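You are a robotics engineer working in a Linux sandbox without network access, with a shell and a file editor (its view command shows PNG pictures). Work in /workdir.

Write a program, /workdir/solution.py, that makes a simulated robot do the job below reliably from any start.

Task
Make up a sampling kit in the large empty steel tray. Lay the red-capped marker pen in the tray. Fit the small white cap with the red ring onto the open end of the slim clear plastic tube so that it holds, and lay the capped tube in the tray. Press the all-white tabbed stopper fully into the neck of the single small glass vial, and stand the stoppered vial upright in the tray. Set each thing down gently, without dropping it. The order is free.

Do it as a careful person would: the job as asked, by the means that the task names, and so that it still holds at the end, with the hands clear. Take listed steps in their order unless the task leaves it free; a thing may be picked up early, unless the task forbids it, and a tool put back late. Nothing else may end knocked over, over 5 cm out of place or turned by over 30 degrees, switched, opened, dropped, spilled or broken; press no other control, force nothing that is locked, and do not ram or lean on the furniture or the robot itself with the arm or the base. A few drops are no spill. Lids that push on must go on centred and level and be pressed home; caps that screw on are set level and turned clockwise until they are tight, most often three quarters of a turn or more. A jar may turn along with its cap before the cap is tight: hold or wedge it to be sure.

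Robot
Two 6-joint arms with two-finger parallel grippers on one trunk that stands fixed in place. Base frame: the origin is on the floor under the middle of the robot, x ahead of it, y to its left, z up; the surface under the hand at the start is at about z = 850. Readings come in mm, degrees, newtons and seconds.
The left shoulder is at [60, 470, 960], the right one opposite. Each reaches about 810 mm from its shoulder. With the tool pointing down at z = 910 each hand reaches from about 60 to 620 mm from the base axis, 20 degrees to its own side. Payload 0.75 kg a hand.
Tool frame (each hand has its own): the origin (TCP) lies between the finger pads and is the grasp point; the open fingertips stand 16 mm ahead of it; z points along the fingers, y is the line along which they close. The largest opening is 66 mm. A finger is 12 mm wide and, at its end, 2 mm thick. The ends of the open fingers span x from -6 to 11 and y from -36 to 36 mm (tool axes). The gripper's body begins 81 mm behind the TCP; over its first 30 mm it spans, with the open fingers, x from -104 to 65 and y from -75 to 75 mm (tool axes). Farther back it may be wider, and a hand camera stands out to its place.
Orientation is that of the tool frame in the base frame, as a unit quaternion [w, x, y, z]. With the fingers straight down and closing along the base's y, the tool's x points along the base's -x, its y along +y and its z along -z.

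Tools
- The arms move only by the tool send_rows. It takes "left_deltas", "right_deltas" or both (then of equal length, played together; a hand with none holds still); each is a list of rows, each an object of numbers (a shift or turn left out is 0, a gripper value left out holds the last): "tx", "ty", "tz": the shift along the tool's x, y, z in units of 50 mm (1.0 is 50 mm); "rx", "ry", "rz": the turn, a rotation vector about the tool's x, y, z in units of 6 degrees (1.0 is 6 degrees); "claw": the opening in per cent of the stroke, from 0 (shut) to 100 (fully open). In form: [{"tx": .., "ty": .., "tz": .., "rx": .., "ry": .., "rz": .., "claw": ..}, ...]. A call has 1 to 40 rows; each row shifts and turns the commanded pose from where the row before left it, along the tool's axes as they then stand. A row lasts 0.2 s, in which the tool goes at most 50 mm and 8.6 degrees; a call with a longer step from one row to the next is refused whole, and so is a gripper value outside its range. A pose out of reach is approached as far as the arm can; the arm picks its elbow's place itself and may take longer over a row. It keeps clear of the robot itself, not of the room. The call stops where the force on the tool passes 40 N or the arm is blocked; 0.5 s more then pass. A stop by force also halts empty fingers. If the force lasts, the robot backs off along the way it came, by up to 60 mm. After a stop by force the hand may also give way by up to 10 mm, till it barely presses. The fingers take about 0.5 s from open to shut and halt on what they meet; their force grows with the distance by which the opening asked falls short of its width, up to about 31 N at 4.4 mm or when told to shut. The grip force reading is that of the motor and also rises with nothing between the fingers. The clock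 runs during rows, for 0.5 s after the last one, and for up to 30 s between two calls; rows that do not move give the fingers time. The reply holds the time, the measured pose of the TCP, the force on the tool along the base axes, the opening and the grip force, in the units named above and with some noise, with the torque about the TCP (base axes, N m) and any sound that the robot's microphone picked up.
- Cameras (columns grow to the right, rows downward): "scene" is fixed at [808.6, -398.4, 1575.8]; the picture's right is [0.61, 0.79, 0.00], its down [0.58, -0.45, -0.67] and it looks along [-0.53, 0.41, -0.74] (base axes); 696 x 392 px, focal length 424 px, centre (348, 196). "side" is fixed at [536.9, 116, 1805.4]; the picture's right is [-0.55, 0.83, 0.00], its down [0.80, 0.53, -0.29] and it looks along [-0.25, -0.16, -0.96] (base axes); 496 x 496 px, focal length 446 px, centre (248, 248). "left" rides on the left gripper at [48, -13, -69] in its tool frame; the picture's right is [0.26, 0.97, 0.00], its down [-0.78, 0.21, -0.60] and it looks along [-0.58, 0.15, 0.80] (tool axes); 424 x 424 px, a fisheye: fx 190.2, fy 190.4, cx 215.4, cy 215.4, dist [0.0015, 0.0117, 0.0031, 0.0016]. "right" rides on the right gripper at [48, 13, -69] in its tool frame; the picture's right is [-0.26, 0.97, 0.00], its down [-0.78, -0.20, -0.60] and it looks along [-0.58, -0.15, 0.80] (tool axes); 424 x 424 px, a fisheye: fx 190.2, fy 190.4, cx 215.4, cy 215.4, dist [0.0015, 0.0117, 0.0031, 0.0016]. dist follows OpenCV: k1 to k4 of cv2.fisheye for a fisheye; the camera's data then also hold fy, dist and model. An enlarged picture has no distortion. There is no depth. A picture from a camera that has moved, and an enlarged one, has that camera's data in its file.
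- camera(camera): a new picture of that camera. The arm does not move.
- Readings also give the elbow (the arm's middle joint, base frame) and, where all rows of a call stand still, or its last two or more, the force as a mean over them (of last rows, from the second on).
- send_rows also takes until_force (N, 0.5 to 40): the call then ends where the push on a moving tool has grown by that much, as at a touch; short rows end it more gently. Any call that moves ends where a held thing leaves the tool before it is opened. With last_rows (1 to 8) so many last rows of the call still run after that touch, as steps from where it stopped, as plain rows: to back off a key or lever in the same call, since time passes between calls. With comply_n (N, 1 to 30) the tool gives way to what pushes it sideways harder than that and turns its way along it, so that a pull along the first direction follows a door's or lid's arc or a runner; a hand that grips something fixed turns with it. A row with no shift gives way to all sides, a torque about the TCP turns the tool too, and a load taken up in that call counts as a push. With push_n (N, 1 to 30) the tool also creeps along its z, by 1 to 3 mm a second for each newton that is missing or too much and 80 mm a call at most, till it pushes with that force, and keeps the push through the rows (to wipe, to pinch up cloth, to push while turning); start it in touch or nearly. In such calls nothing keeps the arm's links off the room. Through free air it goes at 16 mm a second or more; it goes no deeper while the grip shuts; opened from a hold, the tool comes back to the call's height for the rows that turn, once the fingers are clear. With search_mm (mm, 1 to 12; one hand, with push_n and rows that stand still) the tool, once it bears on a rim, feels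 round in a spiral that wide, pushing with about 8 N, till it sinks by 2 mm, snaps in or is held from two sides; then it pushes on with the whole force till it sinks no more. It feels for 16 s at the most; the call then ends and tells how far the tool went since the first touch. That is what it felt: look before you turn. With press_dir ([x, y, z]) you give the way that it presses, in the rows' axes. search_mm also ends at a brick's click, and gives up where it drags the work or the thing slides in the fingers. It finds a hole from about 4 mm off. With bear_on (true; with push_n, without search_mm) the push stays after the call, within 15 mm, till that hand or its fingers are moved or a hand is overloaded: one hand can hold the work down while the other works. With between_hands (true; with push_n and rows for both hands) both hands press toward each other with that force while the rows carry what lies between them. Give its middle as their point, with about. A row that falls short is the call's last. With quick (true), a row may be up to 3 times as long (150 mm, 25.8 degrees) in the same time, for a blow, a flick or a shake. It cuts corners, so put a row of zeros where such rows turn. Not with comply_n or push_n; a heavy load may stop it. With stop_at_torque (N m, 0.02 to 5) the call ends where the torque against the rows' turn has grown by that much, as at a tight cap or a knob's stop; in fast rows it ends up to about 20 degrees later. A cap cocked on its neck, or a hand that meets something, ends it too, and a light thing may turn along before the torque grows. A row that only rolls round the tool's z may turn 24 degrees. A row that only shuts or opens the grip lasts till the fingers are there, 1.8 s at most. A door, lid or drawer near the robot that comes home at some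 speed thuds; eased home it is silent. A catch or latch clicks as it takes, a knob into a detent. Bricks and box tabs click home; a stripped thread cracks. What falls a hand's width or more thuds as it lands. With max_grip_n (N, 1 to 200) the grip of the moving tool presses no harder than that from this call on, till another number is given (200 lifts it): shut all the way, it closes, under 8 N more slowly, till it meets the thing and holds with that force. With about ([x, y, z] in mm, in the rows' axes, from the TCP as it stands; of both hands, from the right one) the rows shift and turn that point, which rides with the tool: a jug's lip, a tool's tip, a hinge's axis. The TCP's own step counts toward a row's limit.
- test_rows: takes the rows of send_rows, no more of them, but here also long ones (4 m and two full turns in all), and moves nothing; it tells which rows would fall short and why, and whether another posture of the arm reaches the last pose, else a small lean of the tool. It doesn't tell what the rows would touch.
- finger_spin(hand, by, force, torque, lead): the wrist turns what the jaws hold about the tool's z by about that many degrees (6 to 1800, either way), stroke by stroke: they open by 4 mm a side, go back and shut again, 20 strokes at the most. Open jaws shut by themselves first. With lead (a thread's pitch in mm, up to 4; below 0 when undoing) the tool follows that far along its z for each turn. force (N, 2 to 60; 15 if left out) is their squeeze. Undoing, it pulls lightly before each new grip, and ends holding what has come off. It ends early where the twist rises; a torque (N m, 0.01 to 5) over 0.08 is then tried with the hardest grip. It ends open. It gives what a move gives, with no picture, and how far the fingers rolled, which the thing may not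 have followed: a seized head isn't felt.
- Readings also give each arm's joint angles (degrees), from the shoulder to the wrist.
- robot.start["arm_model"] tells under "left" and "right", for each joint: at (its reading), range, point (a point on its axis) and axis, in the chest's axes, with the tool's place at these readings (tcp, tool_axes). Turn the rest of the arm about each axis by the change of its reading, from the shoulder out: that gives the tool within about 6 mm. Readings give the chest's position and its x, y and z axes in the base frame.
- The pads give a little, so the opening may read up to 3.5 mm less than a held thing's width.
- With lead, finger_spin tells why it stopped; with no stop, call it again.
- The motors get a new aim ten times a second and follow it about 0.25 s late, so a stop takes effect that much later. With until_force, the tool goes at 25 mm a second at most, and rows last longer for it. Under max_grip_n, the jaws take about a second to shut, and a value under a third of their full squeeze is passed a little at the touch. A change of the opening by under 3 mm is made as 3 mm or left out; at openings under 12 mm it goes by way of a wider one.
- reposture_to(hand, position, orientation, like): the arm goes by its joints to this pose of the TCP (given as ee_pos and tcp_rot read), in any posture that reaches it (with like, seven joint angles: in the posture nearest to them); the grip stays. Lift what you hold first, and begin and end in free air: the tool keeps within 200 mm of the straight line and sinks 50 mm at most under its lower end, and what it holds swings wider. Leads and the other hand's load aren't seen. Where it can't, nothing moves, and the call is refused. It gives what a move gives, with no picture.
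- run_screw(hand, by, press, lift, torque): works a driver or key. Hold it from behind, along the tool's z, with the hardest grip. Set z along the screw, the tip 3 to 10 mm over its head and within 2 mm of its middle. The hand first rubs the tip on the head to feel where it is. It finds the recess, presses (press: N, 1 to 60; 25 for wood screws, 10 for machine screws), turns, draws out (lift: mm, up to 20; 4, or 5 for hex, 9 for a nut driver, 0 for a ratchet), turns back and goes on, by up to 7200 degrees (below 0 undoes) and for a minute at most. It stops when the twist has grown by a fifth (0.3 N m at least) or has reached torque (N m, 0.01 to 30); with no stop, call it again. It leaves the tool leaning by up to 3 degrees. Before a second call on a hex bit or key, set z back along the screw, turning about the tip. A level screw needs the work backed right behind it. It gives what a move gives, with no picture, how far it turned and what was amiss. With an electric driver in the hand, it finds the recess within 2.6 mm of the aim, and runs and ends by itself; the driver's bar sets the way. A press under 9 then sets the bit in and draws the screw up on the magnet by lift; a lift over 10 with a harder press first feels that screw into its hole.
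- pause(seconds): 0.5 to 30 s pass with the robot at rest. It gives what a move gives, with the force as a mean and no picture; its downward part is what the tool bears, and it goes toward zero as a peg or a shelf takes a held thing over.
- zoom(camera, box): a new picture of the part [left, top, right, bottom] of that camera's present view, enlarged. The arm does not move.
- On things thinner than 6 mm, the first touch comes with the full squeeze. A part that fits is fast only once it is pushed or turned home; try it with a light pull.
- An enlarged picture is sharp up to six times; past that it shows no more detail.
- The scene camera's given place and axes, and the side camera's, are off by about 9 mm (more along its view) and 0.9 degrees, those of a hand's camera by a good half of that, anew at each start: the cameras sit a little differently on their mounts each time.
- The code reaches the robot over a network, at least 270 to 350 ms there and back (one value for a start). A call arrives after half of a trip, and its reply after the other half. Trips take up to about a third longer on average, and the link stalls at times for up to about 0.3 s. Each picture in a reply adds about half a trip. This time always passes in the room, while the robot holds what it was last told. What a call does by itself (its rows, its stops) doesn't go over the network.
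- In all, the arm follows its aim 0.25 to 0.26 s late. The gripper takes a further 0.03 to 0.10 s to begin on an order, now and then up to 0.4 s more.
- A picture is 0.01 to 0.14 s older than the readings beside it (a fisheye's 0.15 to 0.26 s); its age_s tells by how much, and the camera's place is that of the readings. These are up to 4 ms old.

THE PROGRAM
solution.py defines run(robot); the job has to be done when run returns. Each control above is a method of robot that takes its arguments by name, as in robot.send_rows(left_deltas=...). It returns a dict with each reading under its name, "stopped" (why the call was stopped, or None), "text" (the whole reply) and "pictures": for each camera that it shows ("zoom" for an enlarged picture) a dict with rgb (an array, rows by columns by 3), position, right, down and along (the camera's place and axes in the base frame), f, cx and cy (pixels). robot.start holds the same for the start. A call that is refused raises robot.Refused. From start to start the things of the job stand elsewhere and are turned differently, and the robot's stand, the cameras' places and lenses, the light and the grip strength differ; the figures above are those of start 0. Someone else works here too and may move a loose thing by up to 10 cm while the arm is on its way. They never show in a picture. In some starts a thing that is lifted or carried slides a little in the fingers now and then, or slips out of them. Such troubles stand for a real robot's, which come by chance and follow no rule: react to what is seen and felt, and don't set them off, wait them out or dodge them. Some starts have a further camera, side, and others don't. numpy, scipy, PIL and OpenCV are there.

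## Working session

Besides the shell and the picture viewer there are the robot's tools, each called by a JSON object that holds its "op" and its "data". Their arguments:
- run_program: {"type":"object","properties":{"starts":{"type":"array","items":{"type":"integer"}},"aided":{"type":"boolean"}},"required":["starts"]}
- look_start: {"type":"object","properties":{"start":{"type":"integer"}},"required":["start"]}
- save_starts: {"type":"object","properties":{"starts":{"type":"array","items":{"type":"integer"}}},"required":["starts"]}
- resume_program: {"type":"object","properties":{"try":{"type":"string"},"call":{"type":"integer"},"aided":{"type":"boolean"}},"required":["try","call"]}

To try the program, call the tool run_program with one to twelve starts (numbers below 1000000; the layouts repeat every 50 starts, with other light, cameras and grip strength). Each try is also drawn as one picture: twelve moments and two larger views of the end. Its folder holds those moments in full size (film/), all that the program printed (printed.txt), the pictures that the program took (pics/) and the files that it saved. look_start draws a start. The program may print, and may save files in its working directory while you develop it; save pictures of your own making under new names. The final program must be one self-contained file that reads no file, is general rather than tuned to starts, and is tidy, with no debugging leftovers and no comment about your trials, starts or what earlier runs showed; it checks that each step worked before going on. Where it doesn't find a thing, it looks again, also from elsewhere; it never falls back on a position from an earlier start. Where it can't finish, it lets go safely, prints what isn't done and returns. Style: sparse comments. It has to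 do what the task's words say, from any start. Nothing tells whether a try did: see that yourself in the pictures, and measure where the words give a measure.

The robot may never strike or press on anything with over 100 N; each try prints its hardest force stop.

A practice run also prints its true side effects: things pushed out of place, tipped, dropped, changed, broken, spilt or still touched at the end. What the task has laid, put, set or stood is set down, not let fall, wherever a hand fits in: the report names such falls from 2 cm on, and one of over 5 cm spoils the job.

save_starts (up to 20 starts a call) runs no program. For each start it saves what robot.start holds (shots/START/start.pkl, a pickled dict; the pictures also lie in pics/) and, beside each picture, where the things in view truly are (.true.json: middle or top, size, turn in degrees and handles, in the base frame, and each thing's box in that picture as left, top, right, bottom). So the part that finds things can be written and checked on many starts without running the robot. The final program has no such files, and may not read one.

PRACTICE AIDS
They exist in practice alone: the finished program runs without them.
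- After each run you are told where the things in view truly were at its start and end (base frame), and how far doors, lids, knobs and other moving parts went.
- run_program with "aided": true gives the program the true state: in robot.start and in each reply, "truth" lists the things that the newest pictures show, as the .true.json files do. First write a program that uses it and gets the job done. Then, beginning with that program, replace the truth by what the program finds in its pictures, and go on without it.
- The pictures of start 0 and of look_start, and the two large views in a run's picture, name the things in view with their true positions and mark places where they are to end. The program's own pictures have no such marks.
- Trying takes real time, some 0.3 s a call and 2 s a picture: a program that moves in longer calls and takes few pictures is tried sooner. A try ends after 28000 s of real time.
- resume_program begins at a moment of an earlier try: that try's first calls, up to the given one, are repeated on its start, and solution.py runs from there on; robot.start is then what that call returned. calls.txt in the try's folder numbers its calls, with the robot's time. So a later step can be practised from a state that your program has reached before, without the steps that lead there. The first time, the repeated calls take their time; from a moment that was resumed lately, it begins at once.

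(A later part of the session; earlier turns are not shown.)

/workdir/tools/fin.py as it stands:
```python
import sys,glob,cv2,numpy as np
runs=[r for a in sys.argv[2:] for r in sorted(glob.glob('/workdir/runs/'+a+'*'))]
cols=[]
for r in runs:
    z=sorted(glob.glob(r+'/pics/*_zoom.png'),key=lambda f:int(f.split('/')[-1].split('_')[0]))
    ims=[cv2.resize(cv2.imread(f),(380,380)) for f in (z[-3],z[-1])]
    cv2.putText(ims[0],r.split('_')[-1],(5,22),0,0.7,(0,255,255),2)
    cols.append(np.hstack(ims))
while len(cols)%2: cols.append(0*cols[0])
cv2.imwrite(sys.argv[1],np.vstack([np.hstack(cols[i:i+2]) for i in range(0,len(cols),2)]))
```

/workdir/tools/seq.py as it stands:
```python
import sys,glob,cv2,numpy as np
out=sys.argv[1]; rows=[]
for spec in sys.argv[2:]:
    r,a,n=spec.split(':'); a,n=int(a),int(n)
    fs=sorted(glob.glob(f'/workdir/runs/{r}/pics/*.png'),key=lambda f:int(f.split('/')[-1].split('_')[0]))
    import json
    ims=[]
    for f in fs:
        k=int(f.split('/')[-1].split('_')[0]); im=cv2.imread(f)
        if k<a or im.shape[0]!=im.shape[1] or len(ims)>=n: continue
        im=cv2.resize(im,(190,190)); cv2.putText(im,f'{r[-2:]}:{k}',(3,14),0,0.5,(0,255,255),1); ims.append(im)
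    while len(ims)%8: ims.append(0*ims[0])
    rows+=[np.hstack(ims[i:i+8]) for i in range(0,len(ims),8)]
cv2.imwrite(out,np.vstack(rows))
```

View /workdir/v/seq040.png

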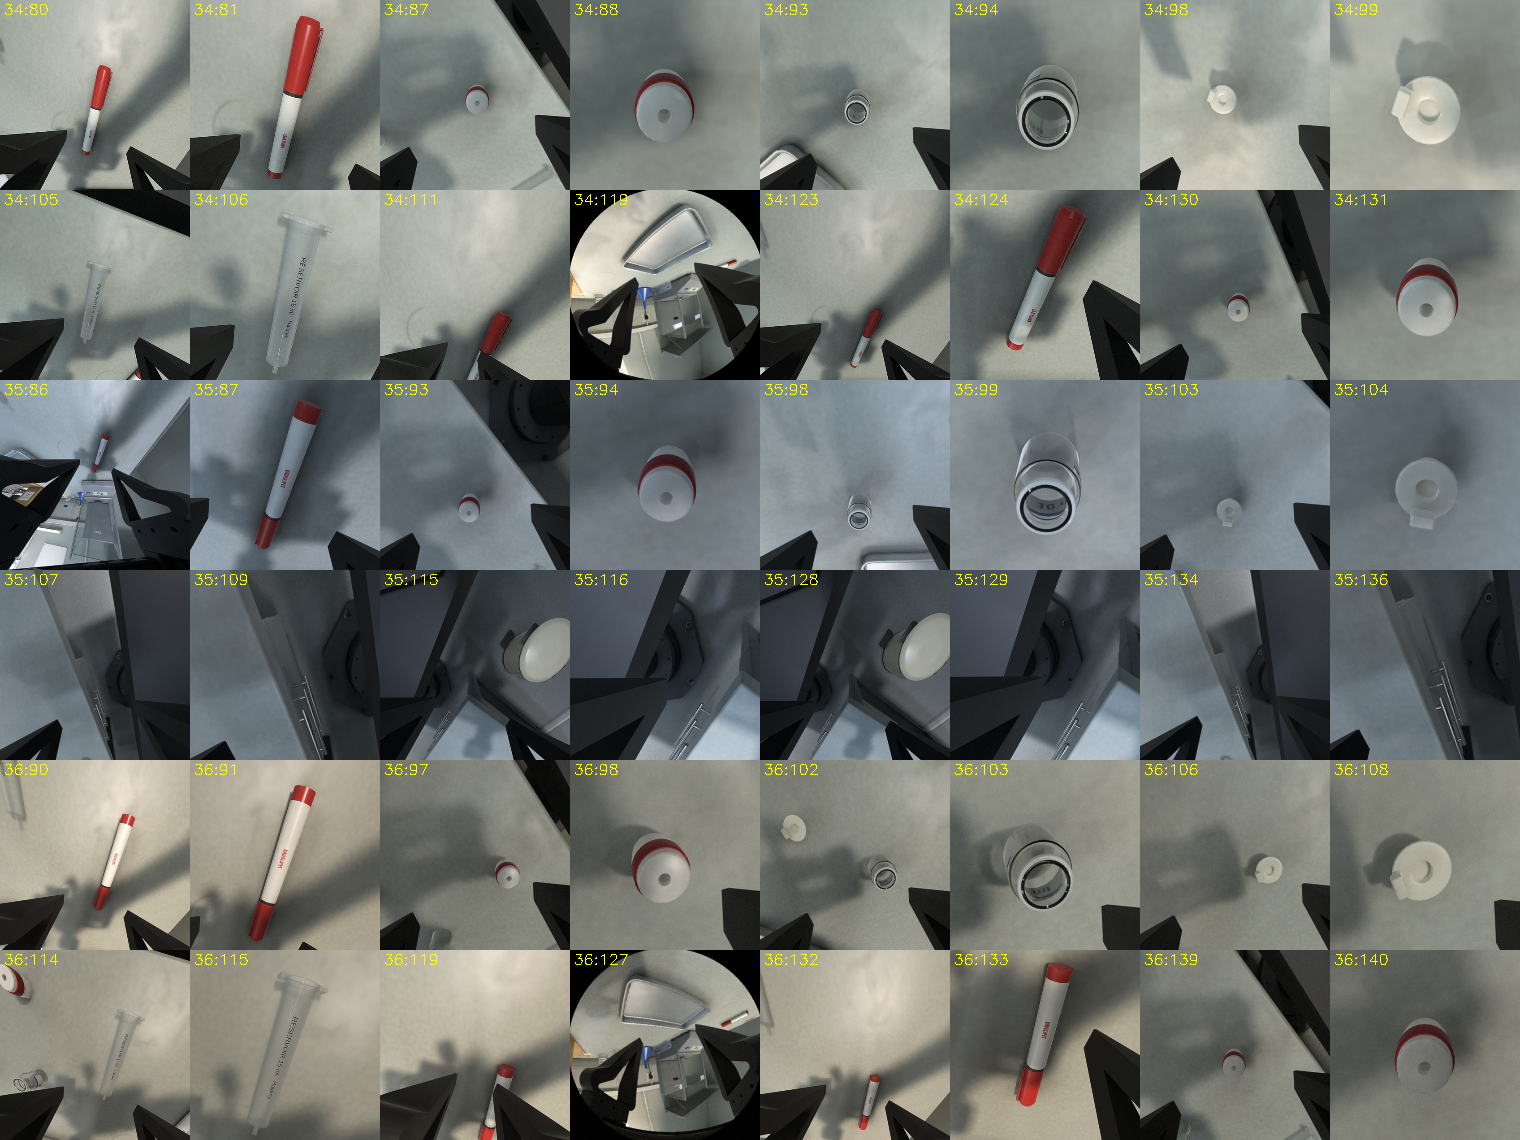

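```bash
cd /workdir; python3 tools/seq.py v/seq040b.png 040_start35:137:32
```

```text
(no output)
```

View /workdir/v/seq040b.png

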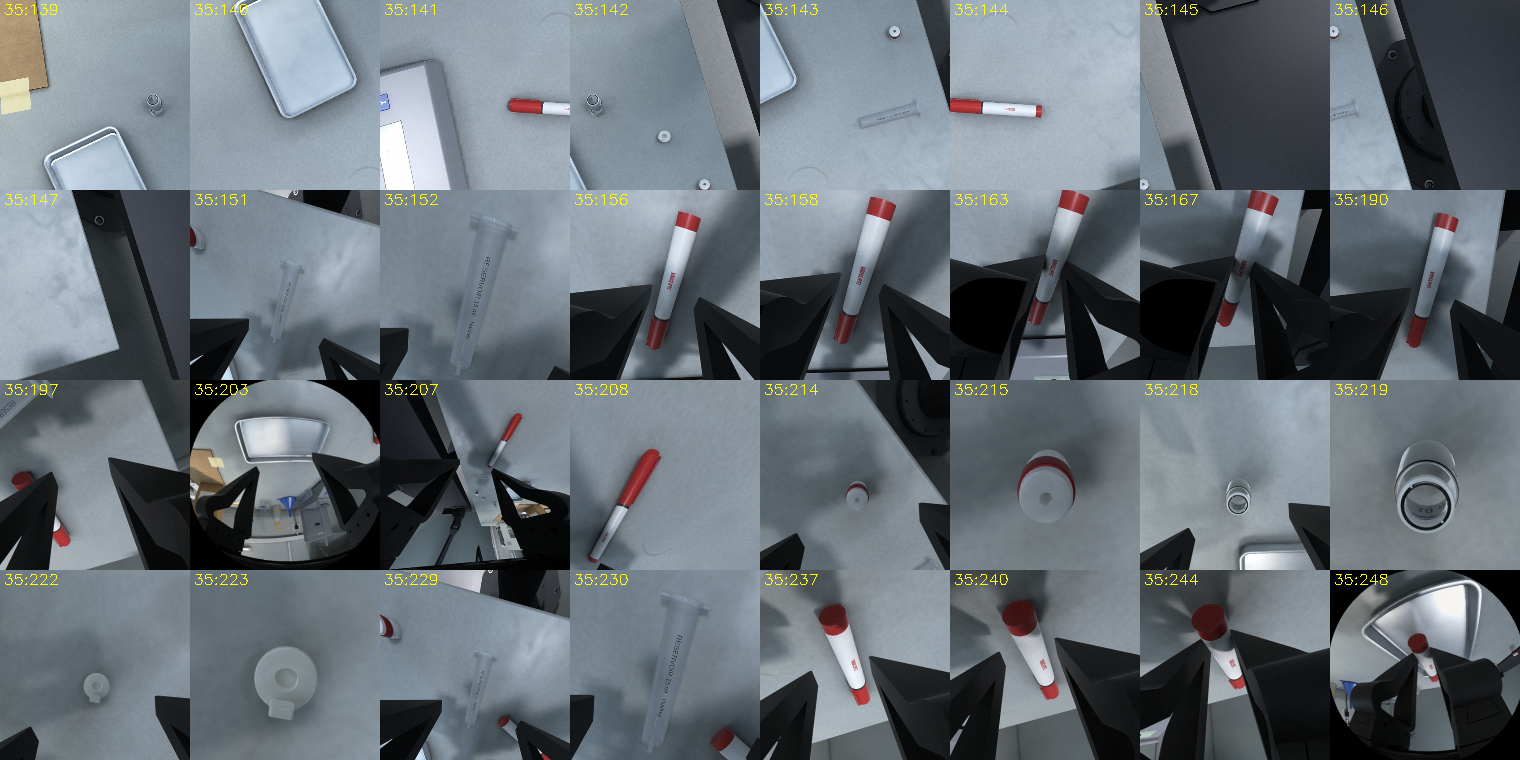

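{"op": "run_program", "data": {"starts": [38,39,40,41,42,43,44,45]}}

```text
start 38: the program ran to its end; ended at 1130 s after 439 calls; force stops 0; side effects: none; picture: runs/041_start38/film.png
truly, at the start (base frame, mm): marker pen middle [402.0, 168.0, 859.0], turned 34.0 degrees; steel instrument tray top [542.0, -26.0, 851.0], turned -8.0 degrees; plastic reservoir tube middle [298.0, 22.0, 859.0], turned -91.0 degrees; white tabbed stopper middle [231.0, -233.0, 860.0], turned 9.0 degrees; vial neck top [314.0, -317.0, 882.0], turned 63.0 degrees; empty glass vial middle [314.0, -317.0, 872.0], turned 63.0 degrees; red-ringed cap middle [250.0, -100.0, 864.0], turned -90.0 degrees; steel instrument tray middle [542.0, -26.0, 861.0], turned -8.0 degrees; lab balance tare button middle [691.0, 120.0, 911.0], slid to -0.0 (shut 0.0, open 2.0)
truly, at the end (base frame, mm): marker pen middle [536.0, -15.0, 860.0], turned -16.0 degrees; steel instrument tray top [542.0, -26.0, 851.0], turned -8.0 degrees; plastic reservoir tube middle [527.0, -49.0, 861.0], turned -101.0 degrees; white tabbed stopper middle [604.0, -67.0, 894.0], turned -86.0 degrees; vial neck top [603.0, -68.0, 884.0], turned 7.0 degrees; empty glass vial middle [603.0, -68.0, 874.0], turned 7.0 degrees
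truly, parts that move: lab balance tare button slides from 0 (shut) to 2 (open) mm: -0 at the start, -0 to -0 on the way, -0 at the end; lab balance side door slides from 0 (shut) to 108 (open) mm: 0 at the start, 0 to 0 on the way, 0 at the end; front carton flap turns from 0 (shut) to 180 (open) degrees: 104 at the start, 104 to 104 on the way, 104 at the end
The kit is made up.

start 39: the program ran to its end; ended at 1373 s after 538 calls; force stops 0; side effects: none; picture: runs/041_start39/film.png
truly, at the start (base frame, mm): marker pen middle [427.0, 190.0, 859.0], turned -70.0 degrees; steel instrument tray top [501.0, -13.0, 851.0], turned -137.0 degrees; plastic reservoir tube middle [298.0, 72.0, 859.0], turned -91.0 degrees; white tabbed stopper middle [292.0, -306.0, 860.0], turned -95.0 degrees; vial neck top [388.0, -206.0, 882.0], turned 9.0 degrees; empty glass vial middle [388.0, -206.0, 872.0], turned 9.0 degrees; red-ringed cap middle [250.0, -50.0, 864.0], turned -90.0 degrees; steel instrument tray middle [501.0, -13.0, 861.0], turned -137.0 degrees; lab balance tare button middle [691.0, 170.0, 911.0], slid to -0.0 (shut 0.0, open 2.0); front carton flap middle [747.0, -410.0, 1168.0], turned to 104.0 degrees (shut 0.0, open 180.0)
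truly, at the end (base frame, mm): marker pen middle [506.0, -42.0, 860.0], turned 36.0 degrees; steel instrument tray top [501.0, -13.0, 851.0], turned -137.0 degrees; plastic reservoir tube middle [480.0, 2.0, 861.0], turned -41.0 degrees; white tabbed stopper middle [546.0, 35.0, 894.0], turned -9.0 degrees; vial neck top [547.0, 35.0, 884.0], turned 91.0 degrees; empty glass vial middle [547.0, 35.0, 874.0], turned 91.0 degrees
truly, parts that move: lab balance tare button slides from 0 (shut) to 2 (open) mm: -0 at the start, -0 to -0 on the way, -0 at the end; front carton flap turns from 0 (shut) to 180 (open) degrees: 104 at the start, 104 to 104 on the way, 104 at the end; second drawer slides from 0 (shut) to 455 (open) mm: 0 at the start, 0 to 0 on the way, 0 at the end; lab balance side door slides from 0 (shut) to 108 (open) mm: 0 at the start, 0 to 0 on the way, 0 at the end; third drawer slides from 0 (shut) to 455 (open) mm: 0 at the start, 0 to 0 on the way, 0 at the end
The kit is made up.

start 40: the program ran to its end; ended at 1119 s after 445 calls; force stops 0; side effects: none; picture: runs/041_start40/film.png
truly, at the start (base frame, mm): marker pen middle [385.0, 202.0, 859.0], turned -127.0 degrees; steel instrument tray top [589.0, -30.0, 851.0], turned -12.0 degrees; plastic reservoir tube middle [348.0, 72.0, 859.0], turned -91.0 degrees; white tabbed stopper middle [343.0, -262.0, 860.0], turned -102.0 degrees; vial neck top [387.0, -222.0, 882.0], turned -52.0 degrees; empty glass vial middle [387.0, -222.0, 872.0], turned -52.0 degrees; red-ringed cap middle [300.0, -50.0, 864.0], turned -90.0 degrees; steel instrument tray middle [589.0, -30.0, 861.0], turned -12.0 degrees
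truly, at the end (base frame, mm): marker pen middle [578.0, -58.0, 860.0], turned -24.0 degrees; steel instrument tray top [588.0, -30.0, 851.0], turned -12.0 degrees; plastic reservoir tube middle [572.0, -19.0, 861.0], turned -120.0 degrees; white tabbed stopper middle [655.0, -58.0, 894.0], turned 146.0 degrees; vial neck top [655.0, -58.0, 884.0], turned -180.0 degrees; empty glass vial middle [655.0, -58.0, 874.0], turned -180.0 degrees
truly, parts that move: lab balance tare button slides from 0 (shut) to 2 (open) mm: -0 at the start, -0 to -0 on the way, -0 at the end; lab balance side door slides from 0 (shut) to 108 (open) mm: 0 at the start, 0 to 0 on the way, 0 at the end; front carton flap turns from 0 (shut) to 180 (open) degrees: 104 at the start, 104 to 104 on the way, 104 at the end; back carton flap turns from 0 (shut) to 180 (open) degrees: 104 at the start, 104 to 104 on the way, 104 at the end
The kit is made up.

start 41: the program ran to its end; ended at 1236 s after 477 calls; force stops 0; side effects: none; picture: runs/041_start41/film.png
truly, at the start (base frame, mm): marker pen middle [259.0, 314.0, 859.0], turned 32.0 degrees; steel instrument tray top [528.0, -63.0, 851.0], turned 26.0 degrees; plastic reservoir tube middle [298.0, 122.0, 859.0], turned -91.0 degrees; white tabbed stopper middle [286.0, -247.0, 860.0], turned -152.0 degrees; vial neck top [221.0, -192.0, 882.0], turned -42.0 degrees; empty glass vial middle [221.0, -192.0, 872.0], turned -42.0 degrees; red-ringed cap middle [250.0, 0.0, 864.0], turned -90.0 degrees; steel instrument tray middle [528.0, -63.0, 861.0], turned 26.0 degrees
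truly, at the end (base frame, mm): marker pen middle [511.0, -49.0, 860.0], turned -155.0 degrees; steel instrument tray top [528.0, -63.0, 851.0], turned 26.0 degrees; plastic reservoir tube middle [519.0, -93.0, 861.0], turned 117.0 degrees; white tabbed stopper middle [605.0, -52.0, 894.0], turned 81.0 degrees; vial neck top [605.0, -53.0, 884.0], turned -148.0 degrees; empty glass vial middle [605.0, -53.0, 874.0], turned -148.0 degrees
truly, parts that move: lab balance tare button slides from 0 (shut) to 2 (open) mm: -0 at the start, -0 to -0 on the way, -0 at the end; lab balance side door slides from 0 (shut) to 108 (open) mm: 0 at the start, 0 to 0 on the way, 0 at the end; front carton flap turns from 0 (shut) to 180 (open) degrees: 104 at the start, 104 to 104 on the way, 104 at the end; back carton flap turns from 0 (shut) to 180 (open) degrees: 104 at the start, 104 to 104 on the way, 104 at the end
The kit is made up.

start 42: the program ran to its end; ended at 1166 s after 457 calls; force stops 0; side effects: none; picture: runs/041_start42/film.png
truly, at the start (base frame, mm): marker pen middle [301.0, 283.0, 859.0], turned -177.0 degrees; steel instrument tray top [486.0, -85.0, 851.0], turned -176.0 degrees; plastic reservoir tube middle [298.0, 122.0, 859.0], turned -91.0 degrees; white tabbed stopper middle [319.0, -177.0, 860.0], turned -103.0 degrees; vial neck top [317.0, -252.0, 882.0], turned -131.0 degrees; empty glass vial middle [317.0, -252.0, 872.0], turned -131.0 degrees; red-ringed cap middle [250.0, 0.0, 864.0], turned -90.0 degrees; steel instrument tray middle [486.0, -85.0, 861.0], turned -176.0 degrees; front carton flap middle [747.0, -360.0, 1168.0], turned to 104.0 degrees (shut 0.0, open 180.0)
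truly, at the end (base frame, mm): marker pen middle [476.0, -65.0, 860.0], turned 9.0 degrees; steel instrument tray top [486.0, -85.0, 851.0], turned -176.0 degrees; plastic reservoir tube middle [464.0, -109.0, 861.0], turned 101.0 degrees; white tabbed stopper middle [560.0, -101.0, 894.0], turned -134.0 degrees; vial neck top [560.0, -101.0, 884.0], turned 177.0 degrees; empty glass vial middle [560.0, -101.0, 874.0], turned 177.0 degrees; steel instrument tray middle [486.0, -85.0, 861.0], turned -176.0 degrees
truly, parts that move: front carton flap turns from 0 (shut) to 180 (open) degrees: 104 at the start, 104 to 104 on the way, 104 at the end; lab balance tare button slides from 0 (shut) to 2 (open) mm: -0 at the start, -0 to -0 on the way, -0 at the end; lab balance side door slides from 0 (shut) to 108 (open) mm: 0 at the start, 0 to 0 on the way, 0 at the end
The kit is made up.

start 43: the program ran to its end; ended at 1325 s after 519 calls; force stops 0; side effects: none; picture: runs/041_start43/film.png
truly, at the start (base frame, mm): marker pen middle [512.0, 249.0, 859.0], turned -29.0 degrees; steel instrument tray top [531.0, -68.0, 851.0], turned -152.0 degrees; plastic reservoir tube middle [298.0, 122.0, 859.0], turned -91.0 degrees; white tabbed stopper middle [269.0, -172.0, 860.0], turned 172.0 degrees; vial neck top [361.0, 0.0, 882.0], turned -11.0 degrees; empty glass vial middle [361.0, 0.0, 872.0], turned -11.0 degrees; red-ringed cap middle [250.0, 0.0, 864.0], turned -90.0 degrees; steel instrument tray middle [531.0, -68.0, 861.0], turned -152.0 degrees
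truly, at the end (base frame, mm): marker pen middle [528.0, -93.0, 860.0], turned 29.0 degrees; steel instrument tray top [531.0, -68.0, 851.0], turned -152.0 degrees; plastic reservoir tube middle [513.0, -51.0, 861.0], turned -62.0 degrees; white tabbed stopper middle [584.0, -30.0, 894.0], turned 124.0 degrees; vial neck top [585.0, -30.0, 884.0], turned -68.0 degrees; empty glass vial middle [585.0, -30.0, 874.0], turned -68.0 degrees; red-ringed cap middle [460.0, -78.0, 862.0], turned 116.0 degrees
truly, parts that move: lab balance tare button slides from 0 (shut) to 2 (open) mm: -0 at the start, -0 to -0 on the way, -0 at the end; lab balance side door slides from 0 (shut) to 108 (open) mm: 0 at the start, 0 to 0 on the way, 0 at the end; second drawer slides from 0 (shut) to 455 (open) mm: 0 at the start, 0 to 0 on the way, 0 at the end; front carton flap turns from 0 (shut) to 180 (open) degrees: 104 at the start, 104 to 104 on the way, 104 at the end; back carton flap turns from 0 (shut) to 180 (open) degrees: 104 at the start, 104 to 104 on the way, 104 at the end; third drawer slides from 0 (shut) to 455 (open) mm: 0 at the start, 0 to 0 on the way, 0 at the end
The kit is made up.

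start 44: the program ran to its end; ended at 1271 s after 488 calls; force stops 0; side effects: none; picture: runs/041_start44/film.png
truly, at the start (base frame, mm): marker pen middle [441.0, 108.0, 859.0], turned -164.0 degrees; steel instrument tray top [513.0, -152.0, 851.0], turned 129.0 degrees; plastic reservoir tube middle [298.0, 72.0, 859.0], turned -91.0 degrees; white tabbed stopper middle [261.0, -248.0, 860.0], turned 170.0 degrees; vial neck top [356.0, -138.0, 882.0], turned 154.0 degrees; empty glass vial middle [356.0, -138.0, 872.0], turned 154.0 degrees; red-ringed cap middle [250.0, -50.0, 864.0], turned -90.0 degrees; steel instrument tray middle [513.0, -152.0, 861.0], turned 129.0 degrees; lab balance tare button middle [691.0, 170.0, 911.0], slid to -0.0 (shut 0.0, open 2.0)
truly, at the end (base frame, mm): marker pen middle [499.0, -174.0, 860.0], turned -50.0 degrees; steel instrument tray top [513.0, -152.0, 851.0], turned 129.0 degrees; plastic reservoir tube middle [541.0, -147.0, 861.0], turned -139.0 degrees; white tabbed stopper middle [461.0, -95.0, 894.0], turned 49.0 degrees; vial neck top [461.0, -96.0, 884.0], turned 29.0 degrees; empty glass vial middle [461.0, -96.0, 874.0], turned 29.0 degrees; steel instrument tray middle [513.0, -152.0, 861.0], turned 129.0 degrees; red-ringed cap middle [503.0, -102.0, 862.0], turned -140.0 degrees
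truly, parts that move: lab balance tare button slides from 0 (shut) to 2 (open) mm: -0 at the start, -0 to -0 on the way, -0 at the end; lab balance side door slides from 0 (shut) to 108 (open) mm: 0 at the start, 0 to 0 on the way, 0 at the end; front carton flap turns from 0 (shut) to 180 (open) degrees: 104 at the start, 104 to 104 on the way, 104 at the end; back carton flap turns from 0 (shut) to 180 (open) degrees: 104 at the start, 104 to 104 on the way, 104 at the end
The kit is made up.

start 45: the program ran to its end; ended at 1047 s after 389 calls; force stops 0; side effects: none; picture: runs/041_start45/film.png
truly, at the start (base frame, mm): marker pen middle [284.0, 255.0, 859.0], turned 137.0 degrees; steel instrument tray top [476.0, 32.0, 851.0], turned -59.0 degrees; plastic reservoir tube middle [298.0, 72.0, 859.0], turned -91.0 degrees; white tabbed stopper middle [304.0, -157.0, 860.0], turned 126.0 degrees; vial neck top [282.0, -301.0, 882.0], turned 98.0 degrees; empty glass vial middle [282.0, -301.0, 872.0], turned 98.0 degrees; red-ringed cap middle [250.0, -50.0, 864.0], turned -90.0 degrees; steel instrument tray middle [476.0, 32.0, 861.0], turned -59.0 degrees; front carton flap middle [747.0, -410.0, 1168.0], turned to 104.0 degrees (shut 0.0, open 180.0)
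truly, at the end (base frame, mm): marker pen middle [451.0, 24.0, 860.0], turned 117.0 degrees; steel instrument tray top [476.0, 32.0, 851.0], turned -59.0 degrees; plastic reservoir tube middle [490.0, 39.0, 861.0], turned -152.0 degrees; white tabbed stopper middle [541.0, -3.0, 894.0], turned -77.0 degrees; vial neck top [541.0, -4.0, 884.0], turned -89.0 degrees; empty glass vial middle [541.0, -4.0, 874.0], turned -89.0 degrees; red-ringed cap middle [462.0, 91.0, 862.0], turned -153.0 degrees
truly, parts that move: front carton flap turns from 0 (shut) to 180 (open) degrees: 104 at the start, 104 to 104 on the way, 104 at the end; lab balance tare button slides from 0 (shut) to 2 (open) mm: -0 at the start, -0 to -0 on the way, -0 at the end; lab balance side door slides from 0 (shut) to 108 (open) mm: 0 at the start, 0 to 0 on the way, 0 at the end
The kit is made up.
```

```bash
cd /workdir; python3 tools/fin.py v/fin041.png 041_; cmp solution.py /tmp/final_v1.py && cmp solution.py runs/041_start45/solution.py && echo same; grep -c . runs/04[01]_*/printed.txt
```

```text
same
runs/040_start30/printed.txt:1
runs/040_start31/printed.txt:1
runs/040_start32/printed.txt:1
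runs/040_start33/printed.txt:1
runs/040_start34/printed.txt:2
runs/040_start35/printed.txt:2
runs/040_start36/printed.txt:2
runs/040_start37/printed.txt:1
runs/041_start38/printed.txt:1
runs/041_start39/printed.txt:1
runs/041_start40/printed.txt:1
runs/041_start41/printed.txt:1
runs/041_start42/printed.txt:1
runs/041_start43/printed.txt:1
runs/041_start44/printed.txt:1
runs/041_start45/printed.txt:1
```

View /workdir/v/fin041.png

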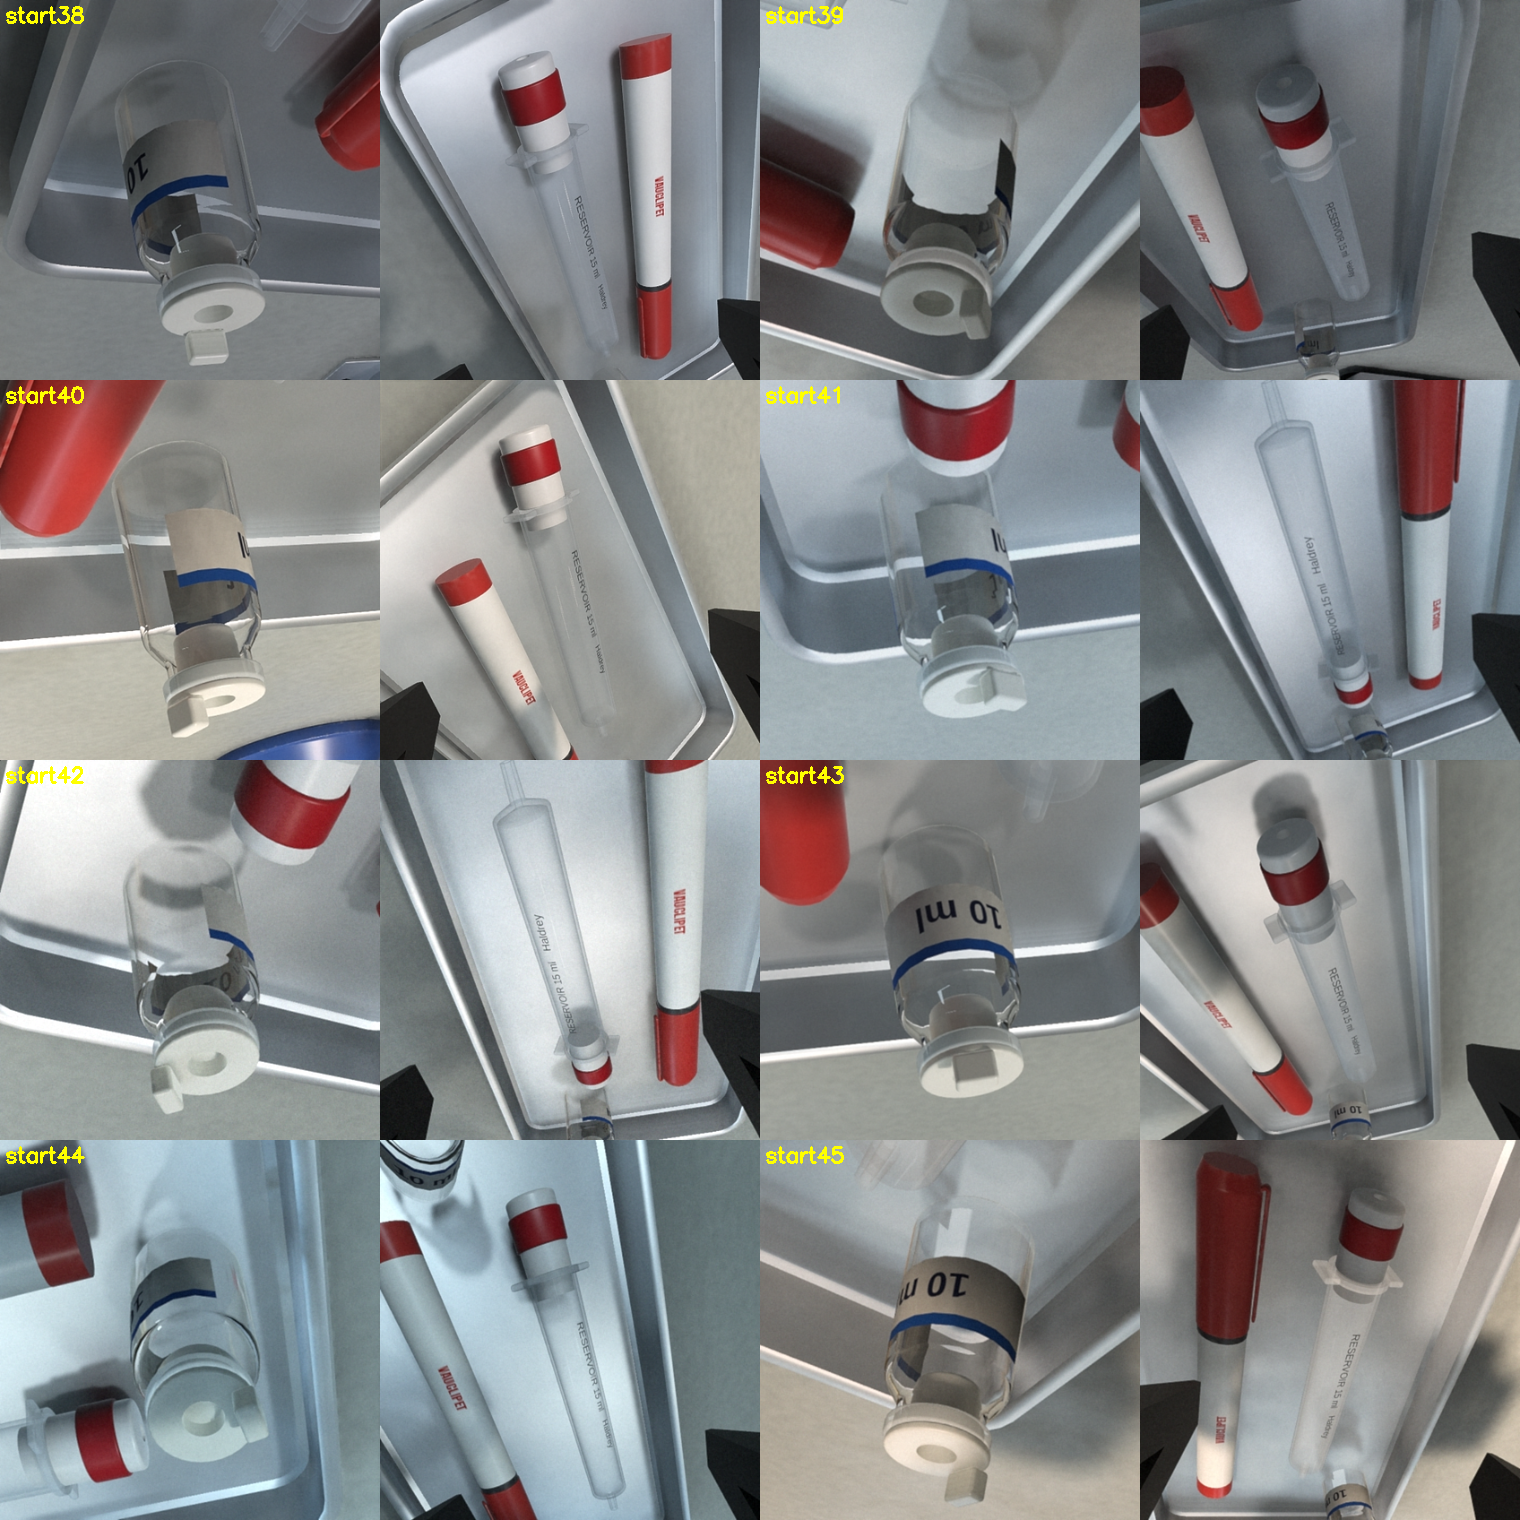

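{"op": "run_program", "data": {"starts": [46,47,48,49,123459,500021,777713,900012]}}

```text
start 46: the program ran to its end; ended at 1093 s after 450 calls; force stops 0; side effects: none; picture: runs/042_start46/film.png
truly, at the start (base frame, mm): marker pen middle [378.0, 144.0, 859.0], turned -98.0 degrees; steel instrument tray top [433.0, -129.0, 851.0], turned -93.0 degrees; plastic reservoir tube middle [298.0, 22.0, 859.0], turned -91.0 degrees; white tabbed stopper middle [252.0, -144.0, 860.0], turned 161.0 degrees; vial neck top [239.0, -304.0, 882.0], turned 19.0 degrees; empty glass vial middle [239.0, -304.0, 872.0], turned 19.0 degrees; red-ringed cap middle [250.0, -100.0, 864.0], turned -90.0 degrees; steel instrument tray middle [433.0, -129.0, 861.0], turned -93.0 degrees; top drawer middle [471.0, -20.0, 693.0], slid to 0.0 (shut 0.0, open 455.0); lab balance tare button middle [691.0, 120.0, 911.0], slid to -0.0 (shut 0.0, open 2.0)
truly, at the end (base frame, mm): marker pen middle [412.0, -131.0, 860.0], turned 86.0 degrees; steel instrument tray top [433.0, -129.0, 851.0], turned -93.0 degrees; plastic reservoir tube middle [451.0, -155.0, 861.0], turned 177.0 degrees; white tabbed stopper middle [445.0, -57.0, 894.0], turned 163.0 degrees; vial neck top [445.0, -57.0, 884.0], turned 34.0 degrees; empty glass vial middle [445.0, -57.0, 874.0], turned 34.0 degrees; steel instrument tray middle [433.0, -129.0, 861.0], turned -93.0 degrees; red-ringed cap middle [455.0, -96.0, 862.0], turned 176.0 degrees
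truly, parts that move: top drawer slides from 0 (shut) to 455 (open) mm: 0 at the start, 0 to 0 on the way, 0 at the end; lab balance tare button slides from 0 (shut) to 2 (open) mm: -0 at the start, -0 to -0 on the way, -0 at the end; lab balance side door slides from 0 (shut) to 108 (open) mm: 0 at the start, 0 to 0 on the way, 0 at the end; second drawer slides from 0 (shut) to 455 (open) mm: 0 at the start, 0 to 0 on the way, 0 at the end; front carton flap turns from 0 (shut) to 180 (open) degrees: 104 at the start, 104 to 104 on the way, 104 at the end; third drawer slides from 0 (shut) to 455 (open) mm: 0 at the start, 0 to 0 on the way, 0 at the end
The kit is made up.

start 47: the program ran to its end; ended at 1284 s after 512 calls; force stops 0; side effects: none; picture: runs/042_start47/film.png
truly, at the start (base frame, mm): marker pen middle [395.0, 259.0, 859.0], turned 150.0 degrees; steel instrument tray top [485.0, -47.0, 851.0], turned -146.0 degrees; plastic reservoir tube middle [298.0, 122.0, 859.0], turned -91.0 degrees; white tabbed stopper middle [307.0, 6.0, 860.0], turned 135.0 degrees; vial neck top [304.0, -211.0, 882.0], turned -146.0 degrees; empty glass vial middle [304.0, -211.0, 872.0], turned -146.0 degrees; red-ringed cap middle [250.0, 0.0, 864.0], turned -90.0 degrees; steel instrument tray middle [485.0, -47.0, 861.0], turned -146.0 degrees
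truly, at the end (base frame, mm): marker pen middle [488.0, -76.0, 860.0], turned 30.0 degrees; steel instrument tray top [485.0, -47.0, 851.0], turned -146.0 degrees; plastic reservoir tube middle [456.0, -41.0, 861.0], turned 129.0 degrees; white tabbed stopper middle [539.0, -10.0, 894.0], turned -154.0 degrees; vial neck top [540.0, -10.0, 884.0], turned -65.0 degrees; empty glass vial middle [540.0, -10.0, 874.0], turned -65.0 degrees
truly, parts that move: lab balance tare button slides from 0 (shut) to 2 (open) mm: -0 at the start, -0 to -0 on the way, -0 at the end; lab balance side door slides from 0 (shut) to 108 (open) mm: 0 at the start, 0 to 0 on the way, 0 at the end; front carton flap turns from 0 (shut) to 180 (open) degrees: 104 at the start, 104 to 104 on the way, 104 at the end; back carton flap turns from 0 (shut) to 180 (open) degrees: 104 at the start, 104 to 104 on the way, 104 at the end
Starting over: the marker is not where it was.
The kit is made up.

start 48: the program ran to its end; ended at 1135 s after 448 calls; force stops 0; side effects: none; picture: runs/042_start48/film.png
truly, at the start (base frame, mm): marker pen middle [331.0, 221.0, 859.0], turned 80.0 degrees; steel instrument tray top [568.0, 17.0, 851.0], turned 88.0 degrees; plastic reservoir tube middle [298.0, 122.0, 859.0], turned -91.0 degrees; white tabbed stopper middle [382.0, -121.0, 860.0], turned 170.0 degrees; vial neck top [250.0, -77.0, 882.0], turned 30.0 degrees; empty glass vial middle [250.0, -77.0, 872.0], turned 30.0 degrees; red-ringed cap middle [250.0, 0.0, 864.0], turned -90.0 degrees; steel instrument tray middle [568.0, 17.0, 861.0], turned 88.0 degrees
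truly, at the end (base frame, mm): marker pen middle [543.0, 35.0, 860.0], turned 85.0 degrees; steel instrument tray top [568.0, 17.0, 851.0], turned 89.0 degrees; plastic reservoir tube middle [576.0, 2.0, 861.0], turned -8.0 degrees; white tabbed stopper middle [581.0, 81.0, 894.0], turned -124.0 degrees; vial neck top [581.0, 81.0, 884.0], turned 81.0 degrees; empty glass vial middle [581.0, 81.0, 874.0], turned 81.0 degrees
truly, parts that move: lab balance tare button slides from 0 (shut) to 2 (open) mm: -0 at the start, -0 to -0 on the way, -0 at the end; lab balance side door slides from 0 (shut) to 108 (open) mm: 0 at the start, 0 to 0 on the way, 0 at the end
The kit is made up.

start 49: the program ran to its end; ended at 1160 s after 466 calls; force stops 0; side effects: none; picture: runs/042_start49/film.png
truly, at the start (base frame, mm): marker pen middle [381.0, 174.0, 859.0], turned -69.0 degrees; steel instrument tray top [540.0, -84.0, 851.0], turned -83.0 degrees; plastic reservoir tube middle [348.0, 22.0, 859.0], turned -91.0 degrees; white tabbed stopper middle [268.0, -215.0, 860.0], turned 41.0 degrees; vial neck top [437.0, -254.0, 882.0], turned -54.0 degrees; empty glass vial middle [437.0, -254.0, 872.0], turned -54.0 degrees; red-ringed cap middle [300.0, -100.0, 864.0], turned -90.0 degrees; steel instrument tray middle [540.0, -84.0, 861.0], turned -83.0 degrees
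truly, at the end (base frame, mm): marker pen middle [560.0, -93.0, 860.0], turned 85.0 degrees; steel instrument tray top [540.0, -84.0, 851.0], turned -83.0 degrees; plastic reservoir tube middle [522.0, -92.0, 861.0], turned 175.0 degrees; white tabbed stopper middle [495.0, -24.0, 894.0], turned -10.0 degrees; vial neck top [496.0, -25.0, 884.0], turned -30.0 degrees; empty glass vial middle [496.0, -25.0, 874.0], turned -30.0 degrees
truly, parts that move: lab balance tare button slides from 0 (shut) to 2 (open) mm: -0 at the start, -0 to -0 on the way, -0 at the end; lab balance side door slides from 0 (shut) to 108 (open) mm: 0 at the start, 0 to 0 on the way, 0 at the end; front carton flap turns from 0 (shut) to 180 (open) degrees: 104 at the start, 104 to 104 on the way, 104 at the end
The kit is made up.

start 123459: the program ran to its end; ended at 1159 s after 471 calls; force stops 0; side effects: none; picture: runs/042_start123459/film.png
truly, at the start (base frame, mm): marker pen middle [454.0, 251.0, 859.0], turned -69.0 degrees; steel instrument tray top [494.0, -31.0, 851.0], turned -129.0 degrees; plastic reservoir tube middle [298.0, 122.0, 859.0], turned -91.0 degrees; white tabbed stopper middle [209.0, -145.0, 860.0], turned -74.0 degrees; vial neck top [339.0, 0.0, 882.0], turned 111.0 degrees; empty glass vial middle [339.0, 0.0, 872.0], turned 111.0 degrees; red-ringed cap middle [250.0, 0.0, 864.0], turned -90.0 degrees; steel instrument tray middle [494.0, -31.0, 861.0], turned -129.0 degrees; lab balance tare button middle [691.0, 220.0, 911.0], slid to -0.0 (shut 0.0, open 2.0)
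truly, at the end (base frame, mm): marker pen middle [474.0, -20.0, 860.0], turned 52.0 degrees; steel instrument tray top [494.0, -31.0, 851.0], turned -129.0 degrees; plastic reservoir tube middle [515.0, -36.0, 861.0], turned -39.0 degrees; white tabbed stopper middle [447.0, -98.0, 894.0], turned -87.0 degrees; vial neck top [447.0, -98.0, 884.0], turned 105.0 degrees; empty glass vial middle [447.0, -98.0, 874.0], turned 105.0 degrees; red-ringed cap middle [478.0, -82.0, 862.0], turned 144.0 degrees
truly, parts that move: lab balance tare button slides from 0 (shut) to 2 (open) mm: -0 at the start, -0 to -0 on the way, -0 at the end; lab balance side door slides from 0 (shut) to 108 (open) mm: 0 at the start, 0 to 0 on the way, 0 at the end; front carton flap turns from 0 (shut) to 180 (open) degrees: 104 at the start, 104 to 104 on the way, 104 at the end; third drawer slides from 0 (shut) to 455 (open) mm: 0 at the start, 0 to 0 on the way, 0 at the end; second drawer slides from 0 (shut) to 455 (open) mm: 0 at the start, 0 to 0 on the way, 0 at the end
The kit is made up.

start 500021: the program ran to its end; ended at 1063 s after 407 calls; force stops 0; side effects: none; picture: runs/042_start500021/film.png
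truly, at the start (base frame, mm): marker pen middle [282.0, 325.0, 859.0], turned -133.0 degrees; steel instrument tray top [486.0, 88.0, 851.0], turned 50.0 degrees; plastic reservoir tube middle [298.0, 122.0, 859.0], turned -91.0 degrees; white tabbed stopper middle [234.0, -51.0, 860.0], turned -86.0 degrees; vial neck top [405.0, -174.0, 882.0], turned 20.0 degrees; empty glass vial middle [405.0, -174.0, 872.0], turned 20.0 degrees; red-ringed cap middle [250.0, 0.0, 864.0], turned -90.0 degrees; steel instrument tray middle [486.0, 88.0, 861.0], turned 50.0 degrees; lab balance tare button middle [691.0, 220.0, 911.0], slid to -0.0 (shut 0.0, open 2.0)
truly, at the end (base frame, mm): marker pen middle [477.0, 111.0, 860.0], turned 47.0 degrees; steel instrument tray top [486.0, 88.0, 851.0], turned 50.0 degrees; plastic reservoir tube middle [498.0, 69.0, 861.0], turned -43.0 degrees; white tabbed stopper middle [424.0, 40.0, 894.0], turned -60.0 degrees; vial neck top [423.0, 40.0, 884.0], turned 53.0 degrees; empty glass vial middle [423.0, 40.0, 874.0], turned 53.0 degrees; steel instrument tray middle [486.0, 88.0, 861.0], turned 50.0 degrees
truly, parts that move: lab balance tare button slides from 0 (shut) to 2 (open) mm: -0 at the start, -0 to -0 on the way, -0 at the end; lab balance side door slides from 0 (shut) to 108 (open) mm: 0 at the start, 0 to 0 on the way, 0 at the end; second drawer slides from 0 (shut) to 455 (open) mm: 0 at the start, 0 to 0 on the way, 0 at the end; front carton flap turns from 0 (shut) to 180 (open) degrees: 104 at the start, 104 to 104 on the way, 104 at the end; third drawer slides from 0 (shut) to 455 (open) mm: 0 at the start, 0 to 0 on the way, 0 at the end
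The kit is made up.

start 777713: the program ran to its end; ended at 1206 s after 467 calls; force stops 0; side effects: none; picture: runs/042_start777713/film.png
truly, at the start (base frame, mm): marker pen middle [395.0, 185.0, 859.0], turned 104.0 degrees; steel instrument tray top [582.0, -135.0, 851.0], turned -82.0 degrees; plastic reservoir tube middle [348.0, 72.0, 859.0], turned -91.0 degrees; white tabbed stopper middle [426.0, -164.0, 860.0], turned -27.0 degrees; vial neck top [397.0, -250.0, 882.0], turned -32.0 degrees; empty glass vial middle [397.0, -250.0, 872.0], turned -32.0 degrees; red-ringed cap middle [300.0, -50.0, 864.0], turned -90.0 degrees; steel instrument tray middle [582.0, -135.0, 861.0], turned -82.0 degrees
truly, at the end (base frame, mm): marker pen middle [594.0, -145.0, 860.0], turned -100.0 degrees; steel instrument tray top [582.0, -135.0, 851.0], turned -82.0 degrees; plastic reservoir tube middle [554.0, -126.0, 861.0], turned 171.0 degrees; white tabbed stopper middle [621.0, -194.0, 894.0], turned 121.0 degrees; vial neck top [621.0, -194.0, 884.0], turned 120.0 degrees; empty glass vial middle [621.0, -194.0, 874.0], turned 120.0 degrees
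truly, parts that move: lab balance tare button slides from 0 (shut) to 2 (open) mm: -0 at the start, -0 to -0 on the way, -0 at the end; lab balance side door slides from 0 (shut) to 108 (open) mm: 0 at the start, 0 to 0 on the way, 0 at the end; front carton flap turns from 0 (shut) to 180 (open) degrees: 104 at the start, 104 to 104 on the way, 104 at the end; back carton flap turns from 0 (shut) to 180 (open) degrees: 104 at the start, 104 to 104 on the way, 104 at the end
The kit is made up.

start 900012: the program did not end by itself; ended at 457 s after 148 calls; force stops 0; side effects: marker is still touched; picture: runs/042_start900012/film.png
truly, at the start (base frame, mm): marker pen middle [287.0, 225.0, 859.0], turned -99.0 degrees; steel instrument tray top [429.0, -113.0, 851.0], turned -118.0 degrees; plastic reservoir tube middle [348.0, 72.0, 859.0], turned -91.0 degrees; white tabbed stopper middle [261.0, -91.0, 860.0], turned 61.0 degrees; vial neck top [350.0, -285.0, 882.0], turned -68.0 degrees; empty glass vial middle [350.0, -285.0, 872.0], turned -68.0 degrees; red-ringed cap middle [300.0, -50.0, 864.0], turned -90.0 degrees; steel instrument tray middle [429.0, -113.0, 861.0], turned -118.0 degrees
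truly, at the end (base frame, mm): marker pen middle [328.0, -38.0, 873.0], turned -90.0 degrees; steel instrument tray top [429.0, -113.0, 851.0], turned -118.0 degrees; plastic reservoir tube middle [348.0, 72.0, 859.0], turned -91.0 degrees; white tabbed stopper middle [261.0, -91.0, 860.0], turned 61.0 degrees; vial neck top [350.0, -285.0, 882.0], turned -68.0 degrees; empty glass vial middle [350.0, -285.0, 872.0], turned -68.0 degrees; red-ringed cap middle [300.0, -50.0, 864.0], turned -90.0 degrees; steel instrument tray middle [429.0, -113.0, 861.0], turned -118.0 degrees
truly, parts that move: lab balance side door slides from 0 (shut) to 108 (open) mm: 0 at the start, 0 to 0 on the way, 0 at the end; lab balance tare button slides from 0 (shut) to 2 (open) mm: -0 at the start, -0 to -0 on the way, -0 at the end; front carton flap turns from 0 (shut) to 180 (open) degrees: 104 at the start, 104 to 104 on the way, 104 at the end; top drawer slides from 0 (shut) to 455 (open) mm: 0 at the start, 0 to 0 on the way, 0 at the end; second drawer slides from 0 (shut) to 455 (open) mm: 0 at the start, 0 to 0 on the way, 0 at the end
```

```bash
cd /workdir; ls -la --time-style=full-iso runs/042_start900012 runs/042_start777713 | cut -c20-; cat runs/042_start900012/printed.txt; tail -32 runs/042_start900012/calls.txt; ls -la --time-style=full-iso runs/042_start900012/pics | tail -8; python3 tools/fin.py v/fin042.png 042_start4 042_start1 042_start5 042_start7
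```

```text
3:

t agent    4096 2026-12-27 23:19:20.414253020 +0000 .
t agent    4096 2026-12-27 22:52:41.466185579 +0000 ..
t agent    9795 1970-01-01 00:00:00.000000000 +0000 calls.txt
t agent    4096 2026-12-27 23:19:20.262253014 +0000 film
t agent 1201973 1970-01-01 00:00:00.000000000 +0000 film.png
t agent   12288 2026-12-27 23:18:43.054091052 +0000 pics
t agent      20 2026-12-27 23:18:50.443306527 +0000 printed.txt
t agent   74623 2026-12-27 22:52:06.551623835 +0000 solution.py

2:

t agent    4096 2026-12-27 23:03:01.174211718 +0000 .
t agent    4096 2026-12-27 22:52:41.466185579 +0000 ..
t agent    2886 1970-01-01 00:00:00.000000000 +0000 calls.txt
t agent    4096 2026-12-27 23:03:01.158211717 +0000 film
t agent 1137795 1970-01-01 00:00:00.000000000 +0000 film.png
t agent    4096 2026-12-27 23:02:25.790102709 +0000 pics
t agent       0 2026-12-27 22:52:07.313523660 +0000 printed.txt
t agent   74623 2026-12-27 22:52:06.971622565 +0000 solution.py
117 390.8 s send_rows
118 392.6 s send_rows
119 394.4 s send_rows
120 396.2 s send_rows
121 398.1 s send_rows
122 399.9 s send_rows
123 401.8 s send_rows
124 403.6 s send_rows
125 405.4 s send_rows
126 407.2 s send_rows
127 409.0 s send_rows
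128 410.9 s send_rows
129 412.7 s send_rows
130 414.5 s send_rows
131 415.7 s send_rows
132 417.3 s send_rows
133 420.0 s send_rows
134 420.3 s zoom
135 425.3 s send_rows
136 430.5 s send_rows
137 432.1 s send_rows
138 440.9 s send_rows
139 442.1 s send_rows
140 444.0 s send_rows
141 444.3 s zoom
142 447.0 s send_rows
143 447.3 s zoom
144 450.1 s send_rows
145 452.0 s send_rows
146 453.7 s send_rows
147 455.9 s send_rows
148 456.2 s zoom
-rw-r--r-- 1 agent agent    195 1970-01-01 00:00:00.000000000 +0000 166_zoom.json
-rw-r--r-- 1 agent agent 206513 1970-01-01 00:00:00.000000000 +0000 166_zoom.png
-rw-r--r-- 1 agent agent    197 1970-01-01 00:00:00.000000000 +0000 174_zoom.json
-rw-r--r-- 1 agent agent 199736 1970-01-01 00:00:00.000000000 +0000 174_zoom.png
-rw-r--r-- 1 agent agent    197 1970-01-01 00:00:00.000000000 +0000 176_zoom.json
-rw-r--r-- 1 agent agent 198313 1970-01-01 00:00:00.000000000 +0000 176_zoom.png
-rw-r--r-- 1 agent agent    198 1970-01-01 00:00:00.000000000 +0000 182_zoom.json
-rw-r--r-- 1 agent agent 203204 1970-01-01 00:00:00.000000000 +0000 182_zoom.png
```

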